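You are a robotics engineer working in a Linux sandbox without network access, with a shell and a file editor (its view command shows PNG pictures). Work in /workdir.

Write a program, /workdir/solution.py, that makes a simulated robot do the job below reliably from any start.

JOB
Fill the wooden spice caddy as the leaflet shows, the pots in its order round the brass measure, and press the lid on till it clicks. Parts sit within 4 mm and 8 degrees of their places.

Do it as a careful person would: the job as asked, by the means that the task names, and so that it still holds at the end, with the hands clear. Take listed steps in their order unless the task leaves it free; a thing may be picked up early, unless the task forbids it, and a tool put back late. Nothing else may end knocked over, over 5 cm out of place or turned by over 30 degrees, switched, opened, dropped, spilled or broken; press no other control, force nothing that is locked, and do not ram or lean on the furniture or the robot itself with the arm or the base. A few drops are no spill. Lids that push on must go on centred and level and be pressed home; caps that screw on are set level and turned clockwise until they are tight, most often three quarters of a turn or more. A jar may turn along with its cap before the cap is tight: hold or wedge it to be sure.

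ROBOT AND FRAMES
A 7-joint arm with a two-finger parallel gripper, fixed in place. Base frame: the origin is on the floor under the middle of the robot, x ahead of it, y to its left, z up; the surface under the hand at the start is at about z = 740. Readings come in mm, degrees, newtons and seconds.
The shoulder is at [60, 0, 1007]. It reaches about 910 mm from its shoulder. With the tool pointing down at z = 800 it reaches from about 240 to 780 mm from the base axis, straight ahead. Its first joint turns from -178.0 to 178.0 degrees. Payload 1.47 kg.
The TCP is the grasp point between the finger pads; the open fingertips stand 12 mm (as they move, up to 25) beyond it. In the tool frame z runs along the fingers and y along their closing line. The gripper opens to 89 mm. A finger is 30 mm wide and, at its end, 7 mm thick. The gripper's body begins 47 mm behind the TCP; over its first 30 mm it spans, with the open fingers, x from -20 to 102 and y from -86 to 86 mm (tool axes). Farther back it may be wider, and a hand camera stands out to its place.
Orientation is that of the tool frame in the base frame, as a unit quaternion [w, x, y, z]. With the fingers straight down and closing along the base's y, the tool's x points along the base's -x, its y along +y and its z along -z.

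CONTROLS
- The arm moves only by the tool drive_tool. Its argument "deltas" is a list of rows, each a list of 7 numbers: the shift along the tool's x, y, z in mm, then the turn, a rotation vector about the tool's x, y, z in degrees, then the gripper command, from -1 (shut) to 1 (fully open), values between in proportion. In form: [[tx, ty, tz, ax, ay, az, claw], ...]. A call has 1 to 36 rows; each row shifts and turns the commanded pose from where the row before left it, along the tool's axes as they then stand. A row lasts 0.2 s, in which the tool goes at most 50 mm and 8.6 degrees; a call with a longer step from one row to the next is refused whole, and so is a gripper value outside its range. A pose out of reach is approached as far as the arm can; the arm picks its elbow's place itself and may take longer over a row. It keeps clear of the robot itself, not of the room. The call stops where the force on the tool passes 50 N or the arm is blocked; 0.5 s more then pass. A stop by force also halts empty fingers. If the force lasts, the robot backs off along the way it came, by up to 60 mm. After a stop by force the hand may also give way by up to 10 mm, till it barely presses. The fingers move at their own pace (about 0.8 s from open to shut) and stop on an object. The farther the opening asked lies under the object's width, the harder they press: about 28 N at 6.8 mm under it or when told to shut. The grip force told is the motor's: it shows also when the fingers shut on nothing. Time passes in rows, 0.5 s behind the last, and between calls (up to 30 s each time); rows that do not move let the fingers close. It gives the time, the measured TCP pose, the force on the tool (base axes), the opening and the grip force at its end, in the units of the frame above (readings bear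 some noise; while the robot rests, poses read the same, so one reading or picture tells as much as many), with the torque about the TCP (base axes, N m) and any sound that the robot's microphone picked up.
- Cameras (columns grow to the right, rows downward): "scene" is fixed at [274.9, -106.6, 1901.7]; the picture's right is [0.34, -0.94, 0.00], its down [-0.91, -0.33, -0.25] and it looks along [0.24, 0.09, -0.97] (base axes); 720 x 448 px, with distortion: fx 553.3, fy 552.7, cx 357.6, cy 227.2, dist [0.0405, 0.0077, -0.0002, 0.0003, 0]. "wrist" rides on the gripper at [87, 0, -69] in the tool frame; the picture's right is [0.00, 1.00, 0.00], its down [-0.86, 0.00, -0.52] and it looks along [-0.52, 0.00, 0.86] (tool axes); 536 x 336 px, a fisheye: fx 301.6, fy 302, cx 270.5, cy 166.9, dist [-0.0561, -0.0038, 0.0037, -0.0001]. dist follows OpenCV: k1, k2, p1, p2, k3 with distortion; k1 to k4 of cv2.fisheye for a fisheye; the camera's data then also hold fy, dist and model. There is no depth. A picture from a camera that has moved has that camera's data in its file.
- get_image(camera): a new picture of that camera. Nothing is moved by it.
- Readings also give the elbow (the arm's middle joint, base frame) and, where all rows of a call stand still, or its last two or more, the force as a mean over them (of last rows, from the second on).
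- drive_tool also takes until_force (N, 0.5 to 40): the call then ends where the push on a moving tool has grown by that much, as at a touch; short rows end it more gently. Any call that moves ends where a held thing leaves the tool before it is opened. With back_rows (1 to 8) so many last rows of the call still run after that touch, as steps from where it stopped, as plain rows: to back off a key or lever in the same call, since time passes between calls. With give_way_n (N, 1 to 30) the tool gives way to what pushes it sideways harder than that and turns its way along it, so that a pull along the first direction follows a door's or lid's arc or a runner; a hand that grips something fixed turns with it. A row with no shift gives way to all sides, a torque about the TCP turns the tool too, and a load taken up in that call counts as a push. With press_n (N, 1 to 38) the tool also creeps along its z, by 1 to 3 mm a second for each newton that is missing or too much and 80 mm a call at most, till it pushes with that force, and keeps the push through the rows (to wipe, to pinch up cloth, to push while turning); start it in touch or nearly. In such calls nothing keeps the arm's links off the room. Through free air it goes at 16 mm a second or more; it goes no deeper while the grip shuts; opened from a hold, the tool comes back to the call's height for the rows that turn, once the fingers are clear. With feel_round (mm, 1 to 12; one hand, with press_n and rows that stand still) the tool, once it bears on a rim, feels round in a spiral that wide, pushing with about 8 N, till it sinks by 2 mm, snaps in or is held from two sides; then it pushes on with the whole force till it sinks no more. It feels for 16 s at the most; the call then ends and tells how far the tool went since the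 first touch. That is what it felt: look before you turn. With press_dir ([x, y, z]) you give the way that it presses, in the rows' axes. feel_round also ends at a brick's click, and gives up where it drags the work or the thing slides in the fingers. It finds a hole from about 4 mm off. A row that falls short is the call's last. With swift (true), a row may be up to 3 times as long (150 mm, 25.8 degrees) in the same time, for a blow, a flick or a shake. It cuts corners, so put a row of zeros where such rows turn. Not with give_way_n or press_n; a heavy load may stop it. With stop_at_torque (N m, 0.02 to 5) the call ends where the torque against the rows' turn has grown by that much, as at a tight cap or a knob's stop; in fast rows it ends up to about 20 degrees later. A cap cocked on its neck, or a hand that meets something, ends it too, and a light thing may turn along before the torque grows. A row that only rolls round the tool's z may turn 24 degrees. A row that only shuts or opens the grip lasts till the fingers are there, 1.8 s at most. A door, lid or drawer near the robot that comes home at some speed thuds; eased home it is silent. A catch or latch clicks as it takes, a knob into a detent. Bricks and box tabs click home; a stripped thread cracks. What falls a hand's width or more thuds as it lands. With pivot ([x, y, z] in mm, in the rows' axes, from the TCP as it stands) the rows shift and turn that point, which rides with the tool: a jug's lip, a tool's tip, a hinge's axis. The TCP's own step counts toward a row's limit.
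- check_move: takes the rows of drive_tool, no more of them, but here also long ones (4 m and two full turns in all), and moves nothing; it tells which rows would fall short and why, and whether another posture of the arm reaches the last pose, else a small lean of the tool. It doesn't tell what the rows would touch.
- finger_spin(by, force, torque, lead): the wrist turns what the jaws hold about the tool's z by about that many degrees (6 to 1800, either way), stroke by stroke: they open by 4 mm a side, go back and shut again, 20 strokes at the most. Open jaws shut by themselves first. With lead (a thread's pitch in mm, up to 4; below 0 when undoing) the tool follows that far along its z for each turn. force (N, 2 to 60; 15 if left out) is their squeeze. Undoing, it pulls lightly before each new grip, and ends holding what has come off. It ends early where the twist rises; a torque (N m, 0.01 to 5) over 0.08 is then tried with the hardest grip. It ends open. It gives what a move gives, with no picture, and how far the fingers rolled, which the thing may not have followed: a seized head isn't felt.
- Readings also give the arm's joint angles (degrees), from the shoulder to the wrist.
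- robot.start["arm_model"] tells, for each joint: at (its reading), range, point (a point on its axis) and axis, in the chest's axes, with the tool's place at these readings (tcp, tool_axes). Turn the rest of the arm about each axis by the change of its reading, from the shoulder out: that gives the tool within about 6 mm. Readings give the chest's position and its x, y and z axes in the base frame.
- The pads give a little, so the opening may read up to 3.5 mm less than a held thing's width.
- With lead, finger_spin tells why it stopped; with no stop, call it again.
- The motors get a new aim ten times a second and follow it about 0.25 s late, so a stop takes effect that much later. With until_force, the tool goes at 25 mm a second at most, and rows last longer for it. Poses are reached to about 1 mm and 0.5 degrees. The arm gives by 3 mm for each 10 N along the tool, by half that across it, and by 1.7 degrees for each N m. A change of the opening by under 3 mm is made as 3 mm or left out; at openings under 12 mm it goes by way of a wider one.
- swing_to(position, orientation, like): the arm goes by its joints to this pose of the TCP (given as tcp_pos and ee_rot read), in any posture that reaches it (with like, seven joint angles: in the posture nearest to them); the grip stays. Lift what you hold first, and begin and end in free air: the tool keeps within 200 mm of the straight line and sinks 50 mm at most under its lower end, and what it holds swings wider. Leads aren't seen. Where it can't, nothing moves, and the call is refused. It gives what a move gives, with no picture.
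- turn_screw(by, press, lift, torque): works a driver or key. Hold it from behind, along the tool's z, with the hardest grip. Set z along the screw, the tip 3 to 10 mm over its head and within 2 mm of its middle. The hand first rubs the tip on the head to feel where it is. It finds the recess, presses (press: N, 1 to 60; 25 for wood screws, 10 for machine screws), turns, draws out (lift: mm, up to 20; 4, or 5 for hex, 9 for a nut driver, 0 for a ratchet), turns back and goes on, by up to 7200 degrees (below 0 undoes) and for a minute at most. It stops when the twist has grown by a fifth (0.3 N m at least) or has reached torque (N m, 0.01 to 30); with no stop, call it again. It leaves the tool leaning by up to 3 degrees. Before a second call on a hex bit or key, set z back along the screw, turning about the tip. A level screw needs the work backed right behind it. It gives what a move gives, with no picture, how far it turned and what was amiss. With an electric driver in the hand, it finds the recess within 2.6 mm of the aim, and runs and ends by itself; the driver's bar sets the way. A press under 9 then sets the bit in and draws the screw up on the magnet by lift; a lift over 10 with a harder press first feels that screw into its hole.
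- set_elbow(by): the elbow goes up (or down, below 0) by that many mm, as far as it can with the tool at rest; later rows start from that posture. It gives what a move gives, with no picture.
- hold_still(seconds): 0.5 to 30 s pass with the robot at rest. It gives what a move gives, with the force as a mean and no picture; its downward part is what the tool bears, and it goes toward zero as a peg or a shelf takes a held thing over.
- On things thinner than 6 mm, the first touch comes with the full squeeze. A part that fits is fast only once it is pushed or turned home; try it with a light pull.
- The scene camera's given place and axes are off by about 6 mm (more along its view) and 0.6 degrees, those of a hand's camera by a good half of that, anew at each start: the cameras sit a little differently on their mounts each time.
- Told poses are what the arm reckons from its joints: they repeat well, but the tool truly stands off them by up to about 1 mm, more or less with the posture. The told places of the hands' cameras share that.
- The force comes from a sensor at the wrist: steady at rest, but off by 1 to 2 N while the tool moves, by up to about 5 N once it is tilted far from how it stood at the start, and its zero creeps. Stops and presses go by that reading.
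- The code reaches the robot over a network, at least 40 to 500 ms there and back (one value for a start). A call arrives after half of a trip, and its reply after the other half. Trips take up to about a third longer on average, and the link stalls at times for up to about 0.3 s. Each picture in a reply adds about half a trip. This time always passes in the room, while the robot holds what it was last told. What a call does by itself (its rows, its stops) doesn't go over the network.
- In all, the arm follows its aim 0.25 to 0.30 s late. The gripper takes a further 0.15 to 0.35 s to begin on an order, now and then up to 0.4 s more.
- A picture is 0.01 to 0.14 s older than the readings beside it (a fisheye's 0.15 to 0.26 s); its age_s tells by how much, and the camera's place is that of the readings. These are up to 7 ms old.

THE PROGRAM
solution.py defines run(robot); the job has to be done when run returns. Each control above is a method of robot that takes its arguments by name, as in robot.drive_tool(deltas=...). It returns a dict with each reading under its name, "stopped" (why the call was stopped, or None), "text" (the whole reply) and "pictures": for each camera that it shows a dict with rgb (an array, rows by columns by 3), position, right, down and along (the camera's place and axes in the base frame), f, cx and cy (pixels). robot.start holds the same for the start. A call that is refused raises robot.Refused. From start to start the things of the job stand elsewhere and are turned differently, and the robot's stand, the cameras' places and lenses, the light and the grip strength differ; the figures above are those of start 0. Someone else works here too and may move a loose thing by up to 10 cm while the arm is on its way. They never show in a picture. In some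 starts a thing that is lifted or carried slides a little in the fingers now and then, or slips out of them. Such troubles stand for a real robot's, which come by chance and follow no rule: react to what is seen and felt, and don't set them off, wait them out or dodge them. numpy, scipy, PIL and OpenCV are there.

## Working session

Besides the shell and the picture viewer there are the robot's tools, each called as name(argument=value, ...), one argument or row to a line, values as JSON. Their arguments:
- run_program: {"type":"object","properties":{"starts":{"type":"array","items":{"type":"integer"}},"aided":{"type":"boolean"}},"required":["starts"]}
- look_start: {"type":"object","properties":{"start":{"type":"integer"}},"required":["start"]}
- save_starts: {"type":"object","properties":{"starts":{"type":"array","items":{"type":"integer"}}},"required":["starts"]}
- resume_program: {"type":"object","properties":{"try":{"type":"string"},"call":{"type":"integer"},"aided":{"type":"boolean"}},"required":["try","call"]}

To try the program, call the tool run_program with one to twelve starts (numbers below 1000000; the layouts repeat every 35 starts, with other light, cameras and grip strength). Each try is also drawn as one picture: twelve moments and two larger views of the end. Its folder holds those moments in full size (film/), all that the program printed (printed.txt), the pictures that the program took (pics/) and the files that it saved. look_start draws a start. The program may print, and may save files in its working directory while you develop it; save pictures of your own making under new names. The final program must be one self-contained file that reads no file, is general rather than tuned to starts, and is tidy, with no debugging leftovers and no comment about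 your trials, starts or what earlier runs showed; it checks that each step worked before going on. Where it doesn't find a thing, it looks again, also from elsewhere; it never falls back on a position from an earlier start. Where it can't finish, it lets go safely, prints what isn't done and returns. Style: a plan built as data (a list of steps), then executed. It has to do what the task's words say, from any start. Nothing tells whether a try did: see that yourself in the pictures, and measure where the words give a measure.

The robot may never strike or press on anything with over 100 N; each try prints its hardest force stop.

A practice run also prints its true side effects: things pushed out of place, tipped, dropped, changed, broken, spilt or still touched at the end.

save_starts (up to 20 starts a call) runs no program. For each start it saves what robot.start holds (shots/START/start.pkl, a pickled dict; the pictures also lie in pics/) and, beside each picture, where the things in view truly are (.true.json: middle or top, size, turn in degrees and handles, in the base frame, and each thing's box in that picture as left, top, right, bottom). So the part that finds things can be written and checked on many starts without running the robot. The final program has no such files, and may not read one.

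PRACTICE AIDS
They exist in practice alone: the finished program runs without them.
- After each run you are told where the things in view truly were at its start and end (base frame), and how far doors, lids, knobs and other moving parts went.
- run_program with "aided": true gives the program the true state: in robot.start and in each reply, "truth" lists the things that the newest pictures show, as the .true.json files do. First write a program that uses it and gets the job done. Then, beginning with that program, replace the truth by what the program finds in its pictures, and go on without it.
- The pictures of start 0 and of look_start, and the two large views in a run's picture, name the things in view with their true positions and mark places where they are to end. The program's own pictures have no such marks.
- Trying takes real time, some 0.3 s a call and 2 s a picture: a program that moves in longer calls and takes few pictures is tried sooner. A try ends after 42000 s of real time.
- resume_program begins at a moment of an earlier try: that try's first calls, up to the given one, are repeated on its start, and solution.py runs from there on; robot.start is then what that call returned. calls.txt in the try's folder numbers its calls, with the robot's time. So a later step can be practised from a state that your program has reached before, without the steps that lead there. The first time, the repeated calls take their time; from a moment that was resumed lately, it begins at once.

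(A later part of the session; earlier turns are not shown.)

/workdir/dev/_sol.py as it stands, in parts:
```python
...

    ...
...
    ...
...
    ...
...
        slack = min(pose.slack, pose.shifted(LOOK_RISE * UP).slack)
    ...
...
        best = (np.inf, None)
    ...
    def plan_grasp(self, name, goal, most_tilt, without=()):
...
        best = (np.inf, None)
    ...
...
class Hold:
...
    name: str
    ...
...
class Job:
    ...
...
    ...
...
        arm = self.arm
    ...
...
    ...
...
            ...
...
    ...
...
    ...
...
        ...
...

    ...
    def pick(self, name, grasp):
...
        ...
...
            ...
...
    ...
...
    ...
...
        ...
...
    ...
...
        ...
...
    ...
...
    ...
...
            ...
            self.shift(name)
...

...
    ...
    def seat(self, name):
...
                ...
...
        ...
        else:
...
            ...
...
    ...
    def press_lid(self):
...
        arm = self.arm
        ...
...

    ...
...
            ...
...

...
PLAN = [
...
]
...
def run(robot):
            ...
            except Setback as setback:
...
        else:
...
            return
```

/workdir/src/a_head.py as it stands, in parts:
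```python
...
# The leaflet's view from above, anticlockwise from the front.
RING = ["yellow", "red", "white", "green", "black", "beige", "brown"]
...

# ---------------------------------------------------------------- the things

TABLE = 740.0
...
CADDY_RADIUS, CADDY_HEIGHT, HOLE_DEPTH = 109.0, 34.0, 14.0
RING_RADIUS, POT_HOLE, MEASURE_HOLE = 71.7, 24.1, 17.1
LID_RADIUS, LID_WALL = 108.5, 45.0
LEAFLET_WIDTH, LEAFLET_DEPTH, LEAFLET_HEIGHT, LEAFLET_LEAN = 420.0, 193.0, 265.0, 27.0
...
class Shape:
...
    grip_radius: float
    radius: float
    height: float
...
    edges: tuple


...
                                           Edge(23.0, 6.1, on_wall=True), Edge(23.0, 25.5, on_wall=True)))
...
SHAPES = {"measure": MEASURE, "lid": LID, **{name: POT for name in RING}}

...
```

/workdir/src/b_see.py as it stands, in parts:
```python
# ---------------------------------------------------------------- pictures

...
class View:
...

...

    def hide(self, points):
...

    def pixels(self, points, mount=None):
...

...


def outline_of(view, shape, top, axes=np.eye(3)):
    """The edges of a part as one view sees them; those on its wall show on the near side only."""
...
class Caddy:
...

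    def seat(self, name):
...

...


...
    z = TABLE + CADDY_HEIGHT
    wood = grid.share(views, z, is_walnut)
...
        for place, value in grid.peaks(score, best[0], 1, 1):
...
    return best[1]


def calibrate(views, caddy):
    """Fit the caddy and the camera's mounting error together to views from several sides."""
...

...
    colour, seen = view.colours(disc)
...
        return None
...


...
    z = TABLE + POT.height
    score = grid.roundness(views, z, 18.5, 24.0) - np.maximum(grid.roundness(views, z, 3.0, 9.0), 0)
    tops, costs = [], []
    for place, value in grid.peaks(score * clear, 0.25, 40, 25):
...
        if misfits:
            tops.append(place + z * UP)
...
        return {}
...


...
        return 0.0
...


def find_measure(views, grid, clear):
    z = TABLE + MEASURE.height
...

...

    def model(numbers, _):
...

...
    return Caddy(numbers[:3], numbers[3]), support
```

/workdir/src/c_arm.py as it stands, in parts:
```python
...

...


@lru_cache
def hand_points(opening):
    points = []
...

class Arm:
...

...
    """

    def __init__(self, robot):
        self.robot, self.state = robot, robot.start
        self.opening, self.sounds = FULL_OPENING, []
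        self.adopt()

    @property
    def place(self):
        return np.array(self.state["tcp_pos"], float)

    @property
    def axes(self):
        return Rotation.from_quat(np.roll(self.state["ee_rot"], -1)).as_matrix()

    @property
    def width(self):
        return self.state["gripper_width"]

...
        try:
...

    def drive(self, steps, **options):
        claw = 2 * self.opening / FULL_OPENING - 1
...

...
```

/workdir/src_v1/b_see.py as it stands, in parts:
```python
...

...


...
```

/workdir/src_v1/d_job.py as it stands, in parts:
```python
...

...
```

View /workdir/viz/a.png

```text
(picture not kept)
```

```bash
cd /workdir; cp -r src src_v1; python3 - <<'EOF'
p='src/a_head.py'; s=open(p).read()
s=s.replace("LID_RADIUS, LID_WALL = 108.5, 45.0","LID_RADIUS, LID_WALL, LID_OVERLAP = 108.5, 45.0, 7.0")
open(p,'w').write(s)

p='src/b_see.py'; s=open(p).read()
s=s.replace('''    def outline(self, holes=("measure", *RING)):
        return np.concatenate([circle(self.hole(name), POT_HOLE if name in RING else MEASURE_HOLE, count=48)
                               for name in holes])
''','''    def seat(self, name):
        """The top of a part when it is home."""
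        return self.hole(name) + (SHAPES[name].height - SHAPES[name].overlap) * UP

    def outline(self, holes=FILLING):
        return np.concatenate([circle(self.hole(name), POT_HOLE if name in RING else MEASURE_HOLE, count=48)
                               for name in holes])
''')
a=s.index('def find_caddy'); b=s.index('def calibrate')
s=s[:a]+'''def find_caddy(views, grid, angle=180.0, seated=()):
    """The caddy, roughly, with its first hole near a direction; None if it isn't seen."""
    z = TABLE + CADDY_HEIGHT
    wood = grid.share(views, z, is_walnut)
    disc = np.clip(grid.mean(wood, 0, 105) - 0.5 * grid.mean(wood, 125, 140), 0, 0.3) / 0.3
    empty = grid.roundness(views, z, POT_HOLE - 2.5, POT_HOLE + 2.5)
    full = grid.roundness(views, z + POT.height - HOLE_DEPTH, 18.5, 24.0) if seated else None
    best = (0.2, None)
    for trial in angle + np.arange(-24.0, 25.0, 2.0):
        shifts = np.round([Caddy(np.zeros(3), trial).hole(name)[:2] / grid.step for name in RING]).astype(int)
        score = disc * np.mean([np.roll(full if name in seated else empty, -shift, (0, 1))
                                for name, shift in zip(RING, shifts)], axis=0)
        for place, value in grid.peaks(score, best[0], 1, 1):
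            best = (value, Caddy(place + z * UP, trial))
    return best[1]


'''+s[b:]
a=s.index('def spice_misfit'); b=s.index('def find_measure')
s=s[:a]+'''def spice_misfit(view, top, axes=np.eye(3)):
    """How unlike each spice the window of a pot looks (0 to 9), or None where it is hidden."""
    disc = np.array([circle(top, radius, axes, 24)[:, 0] for radius in (4, 8, 11, 14, 16)])
    colour, seen = view.colours(disc)
    if seen.mean() < 0.6:
        return None
    gaps = colour[..., None, :] - list(SPICES.values())
    gaps[..., 0] /= np.where(gaps[..., 0] < 0, 2.2, 1.0)
    misfit = np.minimum(((gaps / [0.2, 0.07, 0.12]) ** 2).sum(-1), 9)
    bead, _ = view.colours(circle(top, 21.0, axes)[None, :, 0])
    if np.median(bead[0, :, 0]) > 0.2:
        glare = colour[..., 0] > 0.25
        misfit[glare] = [1.5 if name == "white" else 3.0 for name in SPICES]
    return dict(zip(SPICES, misfit[seen].mean(0)))


def find_pots(views, grid, clear, expected):
    """The tops of the pots seen in the clear part of a grid; `expected` maps names to places or None."""
    z = TABLE + POT.height
    score = grid.roundness(views, z, 18.5, 24.0) - np.maximum(grid.roundness(views, z, 3.0, 9.0), 0)
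    tops, costs = [], []
    for place, value in grid.peaks(score * clear, 0.25, 40, 25):
        misfits = [misfit for misfit in (spice_misfit(view, place + z * UP) for view in views) if misfit]
        if misfits:
            tops.append(place + z * UP)
            costs.append([np.median([misfit[name] for misfit in misfits]) + 10 * max(0.0, 0.55 - value)
                          + surprise(place, known) for name, known in expected.items()])
    if not tops or not expected:
        return {}
    costs = np.minimum(costs, 4.0)
    return {list(expected)[j]: tops[i] for i, j in zip(*linear_sum_assignment(costs)) if costs[i, j] < 4.0}


def surprise(place, known):
    """What it costs to take a thing at a place for the one last seen at another."""
    if known is None:
        return 0.0
    return -1.5 if apart(place, known) < 10 else 0.0 if apart(place, known) < MOVED_AT_MOST else np.inf


'''+s[b:]
a=s.index('def fit_caddy')
s=s[:a]+'''def fit_caddy(view, caddy, seated):
    """Refine the caddy's place on its empty holes and on the rims of the parts in the others."""
    empty = [name for name in FILLING if name not in seated]
    rims = {name: replace(SHAPES[name], edges=SHAPES[name].edges[:2]) for name in FILLING if name in seated}
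    covered = np.zeros_like(view.free)
    for name in rims:
        view.paint(covered, cylinder(caddy.seat(name), SHAPES[name].radius + 1, caddy.top[2]), 1)
    holes = caddy.outline(empty)
    shown = cv2.remap(covered, view.pixels(holes[None, :, 0]).astype(np.float32), None, cv2.INTER_NEAREST)[0] == 0

    def model(numbers, _):
        trial = Caddy(numbers[:3], numbers[3])
        parts = [outline_of(view, shape, trial.seat(name) + [*play, 0.0])
                 for (name, shape), play in zip(rims.items(), numbers[4:].reshape(-1, 2))]
        return np.concatenate([trial.outline(empty)[shown], *parts]), None

    guess = np.r_[caddy.top, caddy.angle, np.zeros(2 * len(rims))]
    shifts = lattice(np.eye(3)[:2], (6, 6), (0.5, 0.5))
    guess[:3] += shifts[edge_scores(view, model(guess, 0)[0], shifts).argmax()]
    spread = np.r_[2, 2, 0.1, 0.5, [0.4] * 2 * len(rims)]
    numbers, support = fit_edges([view], model, guess, spread, (1.5, 0.9))
    return Caddy(numbers[:3], numbers[3]), support
'''
s=s.replace('''        return np.concatenate([circle(self.hole(name), POT_HOLE if name in RING else MEASURE_HOLE, count=48)
                               for name in holes])
''','''        return np.reshape([circle(self.hole(name), POT_HOLE if name in RING else MEASURE_HOLE, count=48)
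                           for name in holes], (-1, 2, 3))
''')
s=s.replace('''    holes = caddy.outline(empty)
    shown = cv2.remap(covered, view.pixels(holes[None, :, 0]).astype(np.float32), None, cv2.INTER_NEAREST)[0] == 0
''','''    column, row = view.pixels(caddy.outline(empty)[:, 0]).round().astype(int).T
    shown = covered[row.clip(0, len(covered) - 1), column.clip(0, covered.shape[1] - 1)] == 0
''')
s=s.replace('''    def hide(self, points):
        cv2.fillConvexPoly(self.free, cv2.convexHull(self.pixels(points).round().astype(np.int32)), 0)
''','''    def paint(self, mask, points, value):
        cv2.fillConvexPoly(mask, cv2.convexHull(self.pixels(points).round().astype(np.int32)), value)

    def hide(self, points):
        self.paint(self.free, points, 0)
        self.__dict__.pop("edge_field", None)
''')
s=s.replace('''def outline_of(view''','''def cylinder(top, radius, bottom):
    """Points round both ends of an upright cylinder."""
    return np.concatenate([circle(middle, radius)[:, 0] for middle in (top, at_height(top, bottom))])


def outline_of(view''')
open(p,'w').write(s)

p='src/a_head.py'; s=open(p).read()
s=s.replace('''    height: float
    edges: tuple
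''','''    height: float
    overlap: float
    edges: tuple
''')
s=s.replace('"""A round part, and the edges by which it is located in pictures."""','"""A round part, how far it sinks onto the caddy, and the edges by which it is located."""')
a=s.index('POT = Shape'); b=s.index('SHAPES = {')
s=s[:a]+'''POT = Shape(23.0, 23.0, 42.0, HOLE_DEPTH, (Edge(19.6, -0.1), Edge(22.15, 0.9, 0.62),
                                           Edge(23.0, 6.1, on_wall=True), Edge(23.0, 25.5, on_wall=True)))
MEASURE = Shape(16.0, 16.0, 40.0, HOLE_DEPTH, (Edge(14.4, -0.3), Edge(15.6, 0.5), Edge(15.7, 37.8, on_wall=True)))
LID = Shape(15.0, LID_RADIUS, 74.0, 7.0, (Edge(105.85, 30.65, 2.6), Edge(96.2, 29.75)))
'''+s[b:]
s=s.replace("LID_RADIUS, LID_WALL, LID_OVERLAP = 108.5, 45.0, 7.0","LID_RADIUS, LID_WALL = 108.5, 45.0")
s=s.replace('''"beige", "brown"]
''','''"beige", "brown"]
FILLING = ["measure", *RING]
''')
s=s.replace("TABLE = 740.0\n","TABLE = 740.0\nMOVED_AT_MOST = 130.0\n")
open(p,'w').write(s)

p='src/c_arm.py'; s=open(p).read()
a=s.index('class Arm:')
s=s[:a]+'''class Arm:
    """Moves the tool between poses.

    The controls take steps from the pose last commanded, which is not reported. `pose` is where
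    the tool is meant to be, and `told` (place, axes) the best guess of the commanded pose.
    """

    def __init__(self, robot):
        self.robot, self.state = robot, robot.start
        self.opening, self.sounds = FULL_OPENING, []
        self.adopt()

    @property
    def place(self):
        return np.array(self.state["tcp_pos"], float)

    @property
    def axes(self):
        return Rotation.from_quat(np.roll(self.state["ee_rot"], -1)).as_matrix()

    @property
    def width(self):
        return self.state["gripper_width"]

    def call(self, control, **arguments):
        try:
            reply = getattr(self.robot, control)(**arguments)
        except self.robot.Refused as refusal:
            raise Setback(f"the robot refused a call ({refusal})") from refusal
        if reply.get("heard"):
            self.sounds.append(reply["heard"])
        if "tcp_pos" in reply:
            self.state = reply
        return reply

    def drive(self, steps, **options):
        claw = 2 * self.opening / FULL_OPENING - 1
        return self.call("drive_tool", deltas=[[*map(float, step), claw] for step in steps], **options)["stopped"]

    def adopt(self):
        """Take the measured pose as the meant and the commanded one."""
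        yaw = np.degrees(np.arctan2(self.axes[0, 1], -self.axes[1, 1]))
        yaw = bearing(self.place) + (yaw - bearing(self.place) + 180) % 360 - 180
        tilt = np.degrees(np.arctan2(self.axes[:, 2] @ heading(yaw), -self.axes[2, 2]))
        self.pose, self.told = Pose(self.place, yaw, tilt), (self.place, self.axes)

    def arrive(self, goal):
        """Compare the measured pose with a goal and learn from the gap; tells if it is small."""
        shift = self.place - goal.place
        twist = Rotation.from_matrix(self.axes @ goal.axes.T).as_rotvec(degrees=True)
        there = np.linalg.norm(shift) < 2.5 and np.linalg.norm(twist) < 1.0
        share = 0.4 if there else 1.0
        self.pose, self.told = goal, (goal.place + share * shift, spin(share * twist) @ goal.axes)
        return there

    def swing(self, goal):
        """Go to a pose in free air by the joints, ending with the elbow up."""
        quaternion = np.roll(Rotation.from_matrix(goal.axes).as_quat(), 1)
        like = [bearing(goal.place), 20, 0, 90, 0, 70, bearing(goal.place) - goal.yaw]
        self.call("swing_to", position=goal.place.tolist(), orientation=quaternion.tolist(),
                  like=[float(angle) for angle in like])
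        if not self.arrive(goal):
            self.adopt()
            self.move(goal)

    def steps(self, goal, speed):
        """Rows that ease to a goal at up to `speed` mm a row, and a last one that stands still."""
        place, axes = self.told
        start = replace(self.pose, place=place)
        error = Rotation.from_matrix(axes @ start.axes.T).as_rotvec(degrees=True)
        swing = np.hypot(goal.yaw - start.yaw, goal.tilt - start.tilt) + np.linalg.norm(error)
        count = int(1.5 * max(np.linalg.norm(goal.place - place) / speed, swing / 8.4)) + 1
        shares = np.linspace(0, 1, count + 1)
        path = [(start.toward(goal, share).place, spin((1 - share) * error) @ start.toward(goal, share).axes)
                for share in shares ** 2 * (3 - 2 * shares)]
        return [np.r_[(b[0] - a[0]) @ a[1], Rotation.from_matrix(a[1].T @ b[1]).as_rotvec(degrees=True)]
                for a, b in zip(path, path[1:])] + [np.zeros(6)]

    def move(self, goal, speed=48):
        """Go to a pose through free air."""
        for options in ({}, {"until_force": 12}, {"until_force": 12}):
            steps = self.steps(goal, speed)
            for first in range(0, len(steps), 36):
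                stopped = self.drive(steps[first:first + 36], **options)
                if stopped:
                    self.adopt()
                    raise Setback(f"a move was {stopped.split(';')[0]}")
            if self.arrive(goal):
                return
        self.adopt()
        raise Setback("a pose was not reached")

    def feel_way(self, rise, force):
        """Go slowly up, or down, till something resists; tells whether something did."""
        goal = self.pose.shifted(rise * UP)
        count = min(int(abs(rise) / 3) + 1, 36)
        stopped = self.drive([np.r_[rise / count * UP @ self.told[1], 0, 0, 0]] * count, until_force=force)
        self.pose = goal.at_height(self.place[2]) if stopped else goal
        self.told = (at_height(self.told[0], self.place[2] if stopped else self.told[0][2] + rise), self.told[1])
        return bool(stopped)

    def press(self, force, **options):
        """Push straight down with a force."""
        self.drive([np.zeros(6)] * 8, press_n=force, press_dir=(-UP @ self.pose.axes).tolist(), **options)
        self.pose, self.told = replace(self.pose, place=self.place), (self.place, self.axes)

    def grip(self, opening):
        self.opening = opening
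        self.drive([np.zeros(6)])


'''
open(p,'w').write(s)
EOF
cat > src/d_plan.py <<'EOF'
# ---------------------------------------------------------------- what stands where, and how to take it

ROOM = Grid((620.0, -100.0), 400, 750, 2.0)
CARRY_HEIGHT = TABLE + CADDY_HEIGHT - HOLE_DEPTH + POT.height + 16
LOOK_RISE = 70.0
PAD_BITE = 9.0
PICK_PLAY, PLACE_PLAY = 8.0, 3.0


@dataclass(frozen=True)
class Grasp:
    """How a part is taken: the tool's tilt, how far under its top, and the yaws at both ends."""
    tilt: float
    drop: float
    pick_yaw: float = 0.0
    place_yaw: float = 0.0

    def pose(self, shape, top, yaw):
        fingers = Pose(top, yaw, self.tilt).axes[:, 2]
        reach = fingertip(2 * shape.grip_radius) - PAD_BITE
        return Pose(top - self.drop * UP - reach * fingers, yaw, self.tilt)


class Table:
    """What has been seen on the table."""

    def __init__(self):
        self.caddy, self.leaflets, self.bare = None, [], None
        self.loose = {}
        self.seated = []

    def standing(self, name, place):
        """The top of a part that stands on the table, as high as the camera measures it."""
        return at_height(place, self.caddy.top[2] - CADDY_HEIGHT + SHAPES[name].height)

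    def open_ground(self, grid):
        """The cells of a grid where loose parts may stand."""
        clear = grid.beyond(self.caddy.top, CADDY_RADIUS + 10) & ~grid.beyond(self.caddy.top, 680)
        for foot, angle in self.leaflets:
            back, side, _ = np.moveaxis((grid.points - foot) @ turn("z", angle), -1, 0)
            clear &= (back < 0) | (abs(side) > LEAFLET_WIDTH / 2)
        return clear

    def notice(self, views, grid):
        """Note the loose parts that some views show on a grid; returns their names."""
        def within_range(name):
            return clear & ~grid.beyond(self.loose[name], MOVED_AT_MOST) if name in self.loose else clear

        clear, found = self.open_ground(grid), {}
        if "lid" not in self.seated:
            found["lid"] = find_lid(views, grid, within_range("lid") & grid.beyond(self.caddy.top, 200))
            if found["lid"] is not None:
                clear &= grid.beyond(found["lid"], LID_RADIUS + 10)
        pots = find_pots(views, grid, clear, {name: self.loose.get(name) for name in RING if name not in self.seated})
        for top in pots.values():
            clear &= grid.beyond(top, 30)
        if "measure" not in self.seated:
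            found["measure"] = find_measure(views, grid, within_range("measure"))
        found = {name: self.standing(name, top) for name, top in {**found, **pots}.items() if top is not None}
        self.loose.update(found)
        return list(found)

    def posts(self, without=()):
        """The things on the table as upright cylinders: (middle of the top, radius)."""
        tops = {**self.loose, **{name: self.caddy.seat(name) for name in self.seated}}
        posts = [(top, SHAPES[name].grip_radius) for name, top in tops.items() if name not in without]
        if "lid" in tops and "lid" not in without:
            posts.append((tops["lid"] - (LID.height - LID_WALL) * UP, LID_RADIUS))
        return posts + [(self.caddy.top, CADDY_RADIUS)]

    def strain(self, name, pose, play, without=()):
        """How tight a pose at a part is for the arm's reach and the fingers' room; inf if too tight."""
        slack = min(pose.slack, pose.shifted(LOOK_RISE * UP).slack)
        if slack < 3:
            return np.inf
        points = pose.place + hand_points(2 * (SHAPES[name].grip_radius + play)) @ pose.axes.T
        room = clearance(points, self.posts((name, *without)), self.leaflets)
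        return 3 * max(0, 8 - room) + max(0, 16 - slack) if room > 1.5 else np.inf

    def best_yaw(self, name, grasp, top, play, without):
        """The least strain, and its yaw, with which the hand gets to a part's top."""
        best = (np.inf, None)
        for offset in sorted(np.arange(-130.0, 131.0, 5.0), key=abs):
            if abs(offset) / 30 < best[0]:
                pose = grasp.pose(SHAPES[name], top, bearing(top) + offset)
                cost = abs(offset) / 30 + self.strain(name, pose, play, without)
                best = min(best, (cost, pose.yaw), key=lambda option: option[0])
        return best

    def plan_grasp(self, name, goal, most_tilt, without=()):
        """The easiest grasp that takes a loose part to a goal, or None."""
        best = (np.inf, None)
        for tilt, drop in product(np.arange(0.0, most_tilt + 1, 5), (9.0, 4.0)):
            grasp, cost = Grasp(tilt, drop), tilt / 2 + 9.0 - drop
            for top, play, end in ((self.loose[name], PICK_PLAY, "pick_yaw"), (goal, PLACE_PLAY, "place_yaw")):
                if cost < best[0]:
                    strain, yaw = self.best_yaw(name, grasp, top, play, without)
                    grasp, cost = replace(grasp, **{end: yaw}), cost + strain
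            best = min(best, (cost, grasp), key=lambda option: option[0])
        return best[1]

    def free_spot(self, name, near, least=0.0):
        """The top of a part if it stood on bare table within easy reach, at least so far from a place."""
        def distance(place):
            return np.linalg.norm(ROOM.points[..., :2] - place[:2], axis=-1)

        radius = SHAPES[name].radius
        bare = np.where(distance(self.loose[name]) < radius + 40, 1.0, self.bare) if name in self.loose else self.bare
        gap = np.minimum(np.min([distance(top) - size for top, size in self.posts((name,))], axis=0) - radius, 60)
        free = ((ROOM.mean(bare, 0, radius + 25) > 0.85) & (gap > 12) & (distance(near) >= least)
                & (distance(SHOULDER) > 330) & (distance(SHOULDER) < 660))
        for place, _ in ROOM.peaks(np.where(free, 8 * gap - distance(near), -np.inf), -np.inf, 1, 1):
            return self.standing(name, place)
        raise Setback(f"there is no free spot for the {name}")


EOF
rm src/d_job.py; cat > src/e_job.py <<'EOF'
# ---------------------------------------------------------------- doing the job

@dataclass(frozen=True)
class Hold:
    """A part in the fingers: its top in the tool frame, and the tool's tilt at which it is upright."""
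    name: str
    top: np.ndarray
    tilt: float

    def pose(self, top, yaw):
        """The tool's pose in which the part is upright with its top at a place."""
        return Pose(top - Pose(top, yaw, self.tilt).axes @ self.top, yaw, self.tilt)


class Job:
    def __init__(self, robot):
        self.arm, self.camera, self.table = Arm(robot), Camera(), Table()
        self.hold = None
        self.last_seen = {}

    # ------------------------------------------------------------ getting about

    def go(self, goal, speed=48):
        """Move to a pose, by a way nearer the robot if the straight one grazes a leaflet."""
        points = hand_points(FULL_OPENING)[::5]

        def room(pose):
            body = pose.place + points @ pose.axes.T
            if self.hold:
                top, shape = pose.place + pose.axes @ self.hold.top, SHAPES[self.hold.name]
                body = np.concatenate([body, cylinder(top, shape.radius, top[2] - shape.height)])
            return min(clearance(body, [], self.table.leaflets), pose.slack + 10)

        start = self.arm.pose
        rooms = [room(start.toward(goal, share)) for share in np.linspace(0, 1, 15)]
        if min(rooms) < min(15, rooms[0], rooms[-1]) - 1:
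            for pose in (start, goal):
                self.arm.move(pose.shifted([np.clip(420 - pose.place[0], -100, 0), 0, 0]), speed)
        self.arm.move(goal, speed)

    def travel(self, goal):
        """Bring the open hand to a pose, staying above the things on the table."""
        arm = self.arm
        if arm.pose.place[2] < TABLE + 110:
            arm.move(arm.pose.at_height(TABLE + 120), 20)
        if arm.opening < FULL_OPENING:
            arm.grip(FULL_OPENING)
        if abs(arm.state["joint angles"][0] - bearing(arm.place)) > 40:
            ready = Pose(at_height(SHOULDER + 520 * heading(bearing(arm.place)), 1020), bearing(arm.place), 10.0)
            self.go(ready)
            arm.swing(ready)
        self.go(goal)

    # ------------------------------------------------------------ looking

    def look(self, pose=None):
        if pose is not None:
            self.travel(pose)
        return View(self.arm.call("get_image", camera="wrist")["pictures"]["wrist"], self.camera, self.arm.width)

    def look_round(self, side):
        """Views of the table to both sides of a line ahead."""
        return [self.look(overview((x, side + y), 460))
                for x, y in ((680, 290), (420, 230), (380, -50), (580, -230))]

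    def survey(self):
        """Find the caddy, calibrate the camera on it, and find everything else."""
        table = self.table
        self.arm.swing(overview((620, 0), 520))
        views = [self.look()]
        rough = find_caddy(views, ROOM)
        for place in ((500, -300), (500, 300), (420, 0)):
            if rough is None:
                views.append(self.look(overview(place, 460)))
                rough = find_caddy(views, ROOM)
        if rough is None:
            raise Setback("the caddy was not found")
        views += self.look_round(rough.top[1])
        near = [self.look(viewpoint(rough.top, distance, bearing(rough.top) + yaw, tilt))
                for distance, yaw, tilt in ((330, 0, 25), (180, -80, 0), (190, 0, 15), (220, 80, 0))]
        caddy, mount, support = calibrate(near + views[-2:], rough)
        LOG('calib', caddy, mount, support)
        if support < 0.7:
            raise Setback("the caddy's holes could not be measured")
        table.caddy, self.camera.mount = caddy, mount
        views = [View(view.lens, self.camera, FULL_OPENING) for view in views + near[:1]]
        table.leaflets = find_leaflets(views, ROOM)
        table.bare = ROOM.share(views, TABLE, is_table)
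        table.notice(views, ROOM)
        LOG('loose', table.loose, table.leaflets)

    def search(self, name):
        """Look for a part where it was last seen, and then over the whole table."""
        table = self.table
        place = self.last_seen.get(name, table.caddy.top)
        views = [self.look(overview(place + shift, 330)) for shift in ((-60, 60, 0), (-60, -60, 0))]
        if name not in table.notice(views, Grid(place, 250, 250, 2.0)):
            views += self.look_round(table.caddy.top[1])
            if name not in table.notice(views, ROOM):
                raise Setback(f"the {name} was not found")
        LOG('found', name, table.loose[name])

    def forget(self, name, place):
        self.table.loose.pop(name, None)
        self.last_seen[name] = place

    def check_caddy(self, view):
        """Update the caddy's place from a near view; tells whether it is still about there."""
        caddy, support = fit_caddy(view, self.table.caddy, self.table.seated)
        LOG('caddy', caddy.top - self.table.caddy.top, caddy.angle - self.table.caddy.angle, support)
        if support > 0.5:
            self.table.caddy = caddy
        return support > 0.5

    def follow_caddy(self):
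        """Find the caddy again after it has been moved."""
        table = self.table
        old = table.caddy
        views = [self.look(overview(old.top + shift, 380)) for shift in ((-60, 60, 0), (-60, -60, 0))]
        rough = find_caddy(views, Grid(old.top, 300, 300, 2.0), old.angle, table.seated)
        if rough is not None:
            table.caddy = Caddy(at_height(rough.top, old.top[2]), rough.angle)
            if self.check_caddy(self.look(viewpoint(rough.top, 220, bearing(rough.top), 10))):
                return
        table.caddy = old
        raise Setback("the caddy was not found again")

    # ------------------------------------------------------------ handling

    def pick(self, name, grasp):
        """Take a loose part, after a near look at it and its neighbours."""
        shape, arm, table = SHAPES[name], self.arm, self.table
        expected = table.loose[name]
        view = self.look(grasp.pose(shape, expected, grasp.pick_yaw).shifted(LOOK_RISE * UP))
        half = MOVED_AT_MOST + shape.radius
        seen = name in table.notice([view], Grid(expected, half, half, 2.0 if shape is LID else 1.0))
        top, support = fit_standing(view, shape, table.loose[name])
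        LOG('spot', name, seen, expected, top, support)
        if support < (0.4 if seen else 0.6):
            self.forget(name, expected)
            raise Setback(f"the {name} is not where it was seen")
        table.loose[name] = top
        pose = grasp.pose(shape, top, grasp.pick_yaw)
        if apart(top, expected) > 12 or table.strain(name, pose, PICK_PLAY) == np.inf:
            raise Setback(f"the {name} stands differently than planned for")
        arm.opening = 2 * (shape.grip_radius + PICK_PLAY)
        arm.move(pose.shifted(45 * UP))
        if arm.feel_way(-45, 6):
            raise Setback(f"the fingers met something on the way to the {name}")
        arm.grip(0.0)
        view = self.look()
        top, support = fit_standing(view, shape, top)
        LOG('gripped', name, arm.width, top, support)
        if not self.gripping(name) or support < 0.35:
            arm.grip(2 * (shape.grip_radius + PICK_PLAY))
            raise Setback(f"the fingers missed the {name}")
        misfit = spice_misfit(view, top) if shape is POT else None
        LOG('spice', name, misfit)
        if misfit and misfit[name] > min(misfit.values()) + 2:
            arm.grip(2 * (shape.grip_radius + PICK_PLAY))
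            self.forget(name, top)
            table.loose[min(misfit, key=misfit.get)] = top
            raise Setback(f"this is not the {name}")
        self.hold = Hold(name, (top - view.tcp) @ view.tool_axes, grasp.tilt)
        self.forget(name, top)

    def gripping(self, name):
        return abs(self.arm.width - 2 * SHAPES[name].grip_radius + 0.5) < 3

    def carry(self, top, yaw):
        """Lift the held part over all others and bring it above a place."""
        hover = self.hold.pose(at_height(top, CARRY_HEIGHT + SHAPES[self.hold.name].height), yaw)
        if self.arm.pose.place[2] < hover.place[2] - 3:
            self.arm.move(self.arm.pose.at_height(hover.place[2]), 20)
        self.go(hover, 35)

    def check_hold(self):
        """Measure how the part sits in the fingers now; returns the view, with the part masked out."""
        hold, shape, view = self.hold, SHAPES[self.hold.name], self.look()
        expected, lean = view.tcp + view.tool_axes @ hold.top, hold.tilt - self.arm.pose.tilt
        top, lean, support = fit_held(view, shape, expected, -lean)
        LOG('held', hold.name, (top - expected) @ view.tool_axes, lean, support)
        if support < 0.4 or not self.gripping(hold.name):
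            raise Setback(f"the {hold.name} has slipped")
        tilt = self.arm.pose.tilt - lean
        if np.linalg.norm(top - expected) > 1.5 or abs(tilt - hold.tilt) > 1.5:
            self.hold = Hold(hold.name, (top - view.tcp) @ view.tool_axes, tilt)
        view.hide(cylinder(top, shape.grip_radius + 1, top[2] - (30 if shape is LID else shape.height)))
        return view

    def release(self):
        arm, shape = self.arm, SHAPES[self.hold.name]
        arm.grip(2 * (shape.grip_radius + PLACE_PLAY))
        self.hold = None
        arm.move(arm.pose.shifted(LOOK_RISE * UP), 20)
        arm.grip(FULL_OPENING)

    def put_down(self, top, yaw):
        """Stand the held part on the table."""
        name, arm = self.hold.name, self.arm
        self.carry(top, yaw)
        down = self.hold.pose(top, yaw)
        arm.feel_way(down.place[2] - arm.pose.place[2] - 6, 4)
        LOG('down', name, arm.place - down.place)
        if arm.place[2] > down.place[2] + 20 or not self.gripping(name):
            raise Setback(f"the {name} did not come down on the table")
        self.release()
        self.table.loose[name] = top

    def shift(self, name, away=0.0):
        """Stand a loose part on a free spot within easy reach, after any neighbour that is in the way."""
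        table = self.table
        goal = table.free_spot(name, table.loose[name], away)
        grasp = table.plan_grasp(name, goal, 65)
        LOG('shift', name, goal, grasp)
        if grasp is not None:
            self.pick(name, grasp)
            self.put_down(goal, grasp.place_yaw)
            return
        for other in sorted(table.loose, key=lambda other: apart(table.loose[other], table.loose[name]))[1:4]:
            if not away and table.plan_grasp(name, goal, 65, (other,)):
                self.shift(other, 100.0)
                return
        raise Setback(f"the {name} can't be reached")

    def take(self, name):
        """Pick a part up so that it can be seated; returns the yaw for seating it."""
        table = self.table
        if name not in table.loose:
            self.search(name)
        for most_tilt in (20, 30, 30, 30):
            grasp = table.plan_grasp(name, table.caddy.seat(name), most_tilt)
            LOG('grasp', name, grasp)
            if grasp is not None:
                self.pick(name, grasp)
                return grasp.place_yaw
            self.shift(name)
        raise Setback(f"no grasp takes the {name} to its place")

    def insert(self, yaw):
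        """Lower the held part into its seat, giving way to the chamfer; tells whether it is home."""
        name, arm = self.hold.name, self.arm
        overlap = SHAPES[name].overlap
        home = self.hold.pose(self.table.caddy.seat(name), yaw)

        def gap():
            return arm.place[2] - home.place[2]

        arm.move(home.shifted((overlap + 8) * UP), 15)
        arm.feel_way(-overlap - 12, 4)
        LOG('insert', name, arm.place - home.place)
        for _ in range(2):
            if gap() > 1.8 and self.gripping(name):
                arm.press(8, give_way_n=1.0)
                LOG('eased', arm.place - home.place)
        return gap() < 2.5 and self.gripping(name)

    # ------------------------------------------------------------ the steps

    def seat(self, name):
        """Put a part in its place in or on the caddy."""
        table = self.table
        if name in table.seated:
            return
        yaw = self.take(name)
        self.arm.sounds.clear()
        for _ in range(3):
            self.carry(table.caddy.seat(name), yaw)
            if not self.check_caddy(self.check_hold()):
                self.put_aside()
                self.follow_caddy()
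                raise Setback("the caddy has been moved")
            if self.insert(yaw) or self.clicked:
                break
        else:
            raise Setback(f"the {name} does not go home")
        self.release()
        seat = table.caddy.seat(name)
        top, support = fit_standing(self.look(), SHAPES[name], seat)
        LOG('after', name, top - seat, support)
        if support < 0.4 or apart(top, seat) > 3.5:
            self.forget(name, seat)
            raise Setback(f"the {name} is not in its place")
        table.seated.append(name)

    @property
    def clicked(self):
        return any(word in sound for sound in self.arm.sounds for word in ("snap", "click"))

    def press_lid(self):
        """Press on the knob with the shut fingertips till the lid clicks."""
        arm = self.arm
        home = Pose(self.table.caddy.seat("lid") + fingertip(0.0) * UP, arm.pose.yaw)
        self.travel(home.shifted(45 * UP))
        arm.grip(0.0)
        arm.move(home.shifted(15 * UP))
        arm.feel_way(-22, 4)
        for force in (20, 30, 38):
            arm.press(force, give_way_n=3.0)
            LOG('press', force, arm.place - home.place, arm.state['wrist_force'])
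            if self.clicked:
                break
        gap = arm.place[2] - home.place[2]
        arm.move(home.shifted(60 * UP), 20)
        if not self.clicked or gap > 3.5:
            raise Setback("the lid did not click home")

    def withdraw(self):
        self.look(overview(self.table.caddy.top - (80, 0, 0), 380))

    # ------------------------------------------------------------ after a setback

    def put_aside(self):
        spot = self.table.free_spot(self.hold.name, self.arm.place)
        self.put_down(spot, bearing(spot))

    def recover(self):
        """Empty the hand, noting where a part that has left it may be."""
        if self.hold is None:
            return
        if self.gripping(self.hold.name):
            self.put_aside()
        else:
            self.forget(self.hold.name, self.arm.place)
            self.hold = None
            self.arm.call("hold_still", seconds=2.0)


# ---------------------------------------------------------------- the plan

PLAN = [
    ("find the caddy and its parts", Job.survey, ()),
    ("stand the brass measure in the middle", Job.seat, ("measure",)),
    *[(f"seat the {name} pot", Job.seat, (name,))
      for name in ("beige", "black", "green", "white", "brown", "red", "yellow")],
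    ("set the lid on", Job.seat, ("lid",)),
    ("press the lid till it clicks", Job.press_lid, ()),
    ("take the hand away", Job.withdraw, ()),
]
ATTEMPTS = 6


def run(robot):
    job = Job(robot)
    for index, (words, action, arguments) in enumerate(PLAN):
        for _ in range(ATTEMPTS):
            try:
                job.recover()
                action(job, *arguments)
                break
            except Setback as setback:
                print(f"{words}: {setback}")
                LOG('SETBACK', words, setback)
        else:
            print("Not done:", "; ".join(step[0] for step in PLAN[index:]))
            return
EOF
python3 - <<'EOF'
p='/workdir/src/c_arm.py'; s=open(p).read()
s=s.replace('''@lru_cache
def hand_points''','''def overview(place, distance):
    """A pose from which the camera looks down on a place on the table, or as near it as is easy."""
    reach = apart(place, SHOULDER)
    target = at_height(SHOULDER + np.clip(reach, 300, 760) * heading(bearing(place)), TABLE)
    return viewpoint(target, distance, bearing(place) / 2, np.interp(reach, (320, 520, 760), (12, CAMERA_LEAN, 42)))


@lru_cache
def hand_points''')
open(p,'w').write(s)
EOF
cat > dev/t11.py <<'EOF'
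from lib import *
import json
LF={}
for d in glob.glob('runs/007_*'):
    for l in pickle.load(open(d+'/explore.pkl','rb')):
        for t in l['truth']:
            if t['name']=='spice caddy leaflet': LF[int(d.split('start')[1])]=t
for s in map(int,sys.argv[1:]) if sys.argv[1:] else range(35):
    T={}
    for c in('scene','wrist'):
        for t in json.load(open(f'shots/{s}/pics/000_{c}.true.json'))['things']:
            T[short(t['name'])]=t
            if t['name']=='spice caddy leaflet': LF[s]=t
    j=Table(); t0=time.time()
    j.caddy=Caddy(np.r_[T['caddy']['centre'][:2],774.],180+(T['caddy']['yaw']+90+25.7)%(360/7)-25.7)
    j.loose={n:np.r_[T[n]['centre'][:2],T[n]['foot_top_z'][1]] for n in SHAPES}
    j.leaflets=[(np.array([LF[s]['centre'][0]-96.5,LF[s]['centre'][1],740]),LF[s]['yaw']+90)] if s in LF else [(np.array([max(787,j.caddy.top[0]+129),j.caddy.top[1]-20,740]),0)]
    j.bare=np.ones(ROOM.points.shape[:2]); o=[]
    for n in('measure','beige','black','green','white','brown','red','yellow','lid'):
        g=j.plan_grasp(n,j.caddy.seat(n),20); txt=''
        if g is None:
            goal=j.free_spot(n,j.loose[n]); g=j.plan_grasp(n,goal,65); txt=f'[{g and (int(g.tilt),int(g.drop),round(g.pick_yaw-bearing(j.loose[n])))}]'; j.loose[n]=goal; g=j.plan_grasp(n,j.caddy.seat(n),30)
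        if txt or not g or g.tilt>0: o.append(n+txt+(f'{int(g.tilt)}' if g else 'NONE'))
        del j.loose[n]; j.seated.append(n)
    print(s,round(T['caddy']['yaw']),'' if s in LF else '?',*o,round(time.time()-t0,1))
EOF
python3 dev/t11.py
```

```text
0 -86 ? green5 yellow20 0.3
1 -90  green20 white[(60, 4, -30)]0 0.6
2 -93 ? green20 0.2
3 -97  black5 green5 white[(40, 9, 0)]0 lid15 0.6
4 -90 ? white[(35, 9, -40)]0 brown10 0.7
5 -84 ? green5 white[(30, 9, 0)]0 0.4
6 -90 ? brown[(35, 9, 0)]0 0.3
7 -91  black5 green10 white[(30, 9, 0)]10 lid[(45, 9, 0)]0 0.6
8 -100 ? white15 0.1
9 -82  green10 white[(35, 9, -25)]5 lid[(30, 9, 0)]0 0.6
10 -90  black5 green5 white[(30, 9, 0)]0 lid5 0.4
11 -90  beige5 black20 green15 white10 lid20 0.3
12 -89 ? green[(30, 9, 0)]0 0.3
13 -87 ? white[(50, 9, 0)]0 0.3
14 90 ? green5 white5 lid[(35, 9, 0)]0 0.5
15 -8  black10 green20 white5 lid[(55, 9, 0)]0 0.5
16 93  white10 yellow[(60, 9, -45)]0 0.5
17 -89 ? white[(35, 9, -20)]0 0.3
18 -90 ? green5 brown[(45, 9, -35)]0 0.4
19 -175  green[(30, 9, 0)]10 white5 lid[(40, 9, 0)]0 0.6
20 -95 ? white5 brown[(65, 9, -30)]0 lid5 0.6
21 -88  beige15 black5 green15 white15 lid[(55, 9, 0)]0 0.5
22 -90 ? black5 green[None]5 yellow10 lid5 0.7
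23 -88 ? white15 brown15 0.2
24 -87 ? black5 green20 white5 lid[(25, 9, 0)]0 0.5
25 174  green10 white20 0.2
26 83 ? beige5 brown20 0.2
27 -90  green15 brown5 yellow[(35, 9, 0)]0 0.5
28 -105 ? beige[(25, 9, -10)]0 yellow5 0.4
29 -89 ? beige5 green5 white5 brown[(60, 9, -25)]0 0.7
30 -167 ? black[(30, 9, 0)]0 yellow15 0.4
31 3  white[(30, 9, 0)]0 brown5 0.3
32 85 ? green[(35, 9, 0)]0 0.3
33 -94 ? white15 0.1
34 -85 ? white[(40, 9, 0)]0 red5 0.3
```

```bash
cd /workdir; python3 dev/build.py dev; cat > dev/rep.py <<'EOF'
import sys,glob,re
# short report of a run's logs
for d in sorted(glob.glob('/workdir/runs/'+sys.argv[1]+'*'),key=lambda d:int(d.split('start')[1])):
    L=open(d+'/log.txt').read().splitlines(); print('==',d.split('/')[-1],L[-1].split()[0])
    for l in L:
        w=l.split(); nums=[float(x) for x in re.findall(r'-?\d+\.\d*',l)]
        k=w[1] if len(w)>1 and l.startswith('#') else 'other'
        show=k in('STOP','SETBACK','REFUSED','CRASH','other','found','shift','felt','fallen','right')
        if k=='HEARD' and w[2]!='snap': show=True
        if k=='held' and (max(map(abs,nums[:4]))>1.5 or nums[-1]<0.5): show=True
        if k=='caddy' and (max(map(abs,nums[:4]))>1.2 or nums[-1]<0.6): show=True
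        if k=='after' and (max(map(abs,nums[:2]))>2 or nums[-1]<0.55): show=True
        if k=='spot' and (w[3]=='False' or nums[-1]<0.55): show=True
        if k=='gripped' and nums[-1]<0.5: show=True
        if k=='calib' and nums[-1]<0.85: show=True
        if k=='eased' and nums[2]>2: show=True
        if k=='down' and abs(nums[2])>2.5: show=True
        if k=='press' and (w[2]!='20' or nums[2]>2): show=True
        if show: print('  ',re.sub(r'\s+',' ',l)[:170])
    print('   eased',sum(' eased ' in l for l in L),'of',sum(' insert ' in l for l in L),'snap',[l.split()[0] for l in L if 'HEARD snap' in l])
EOF
```

```text
(no output)
```

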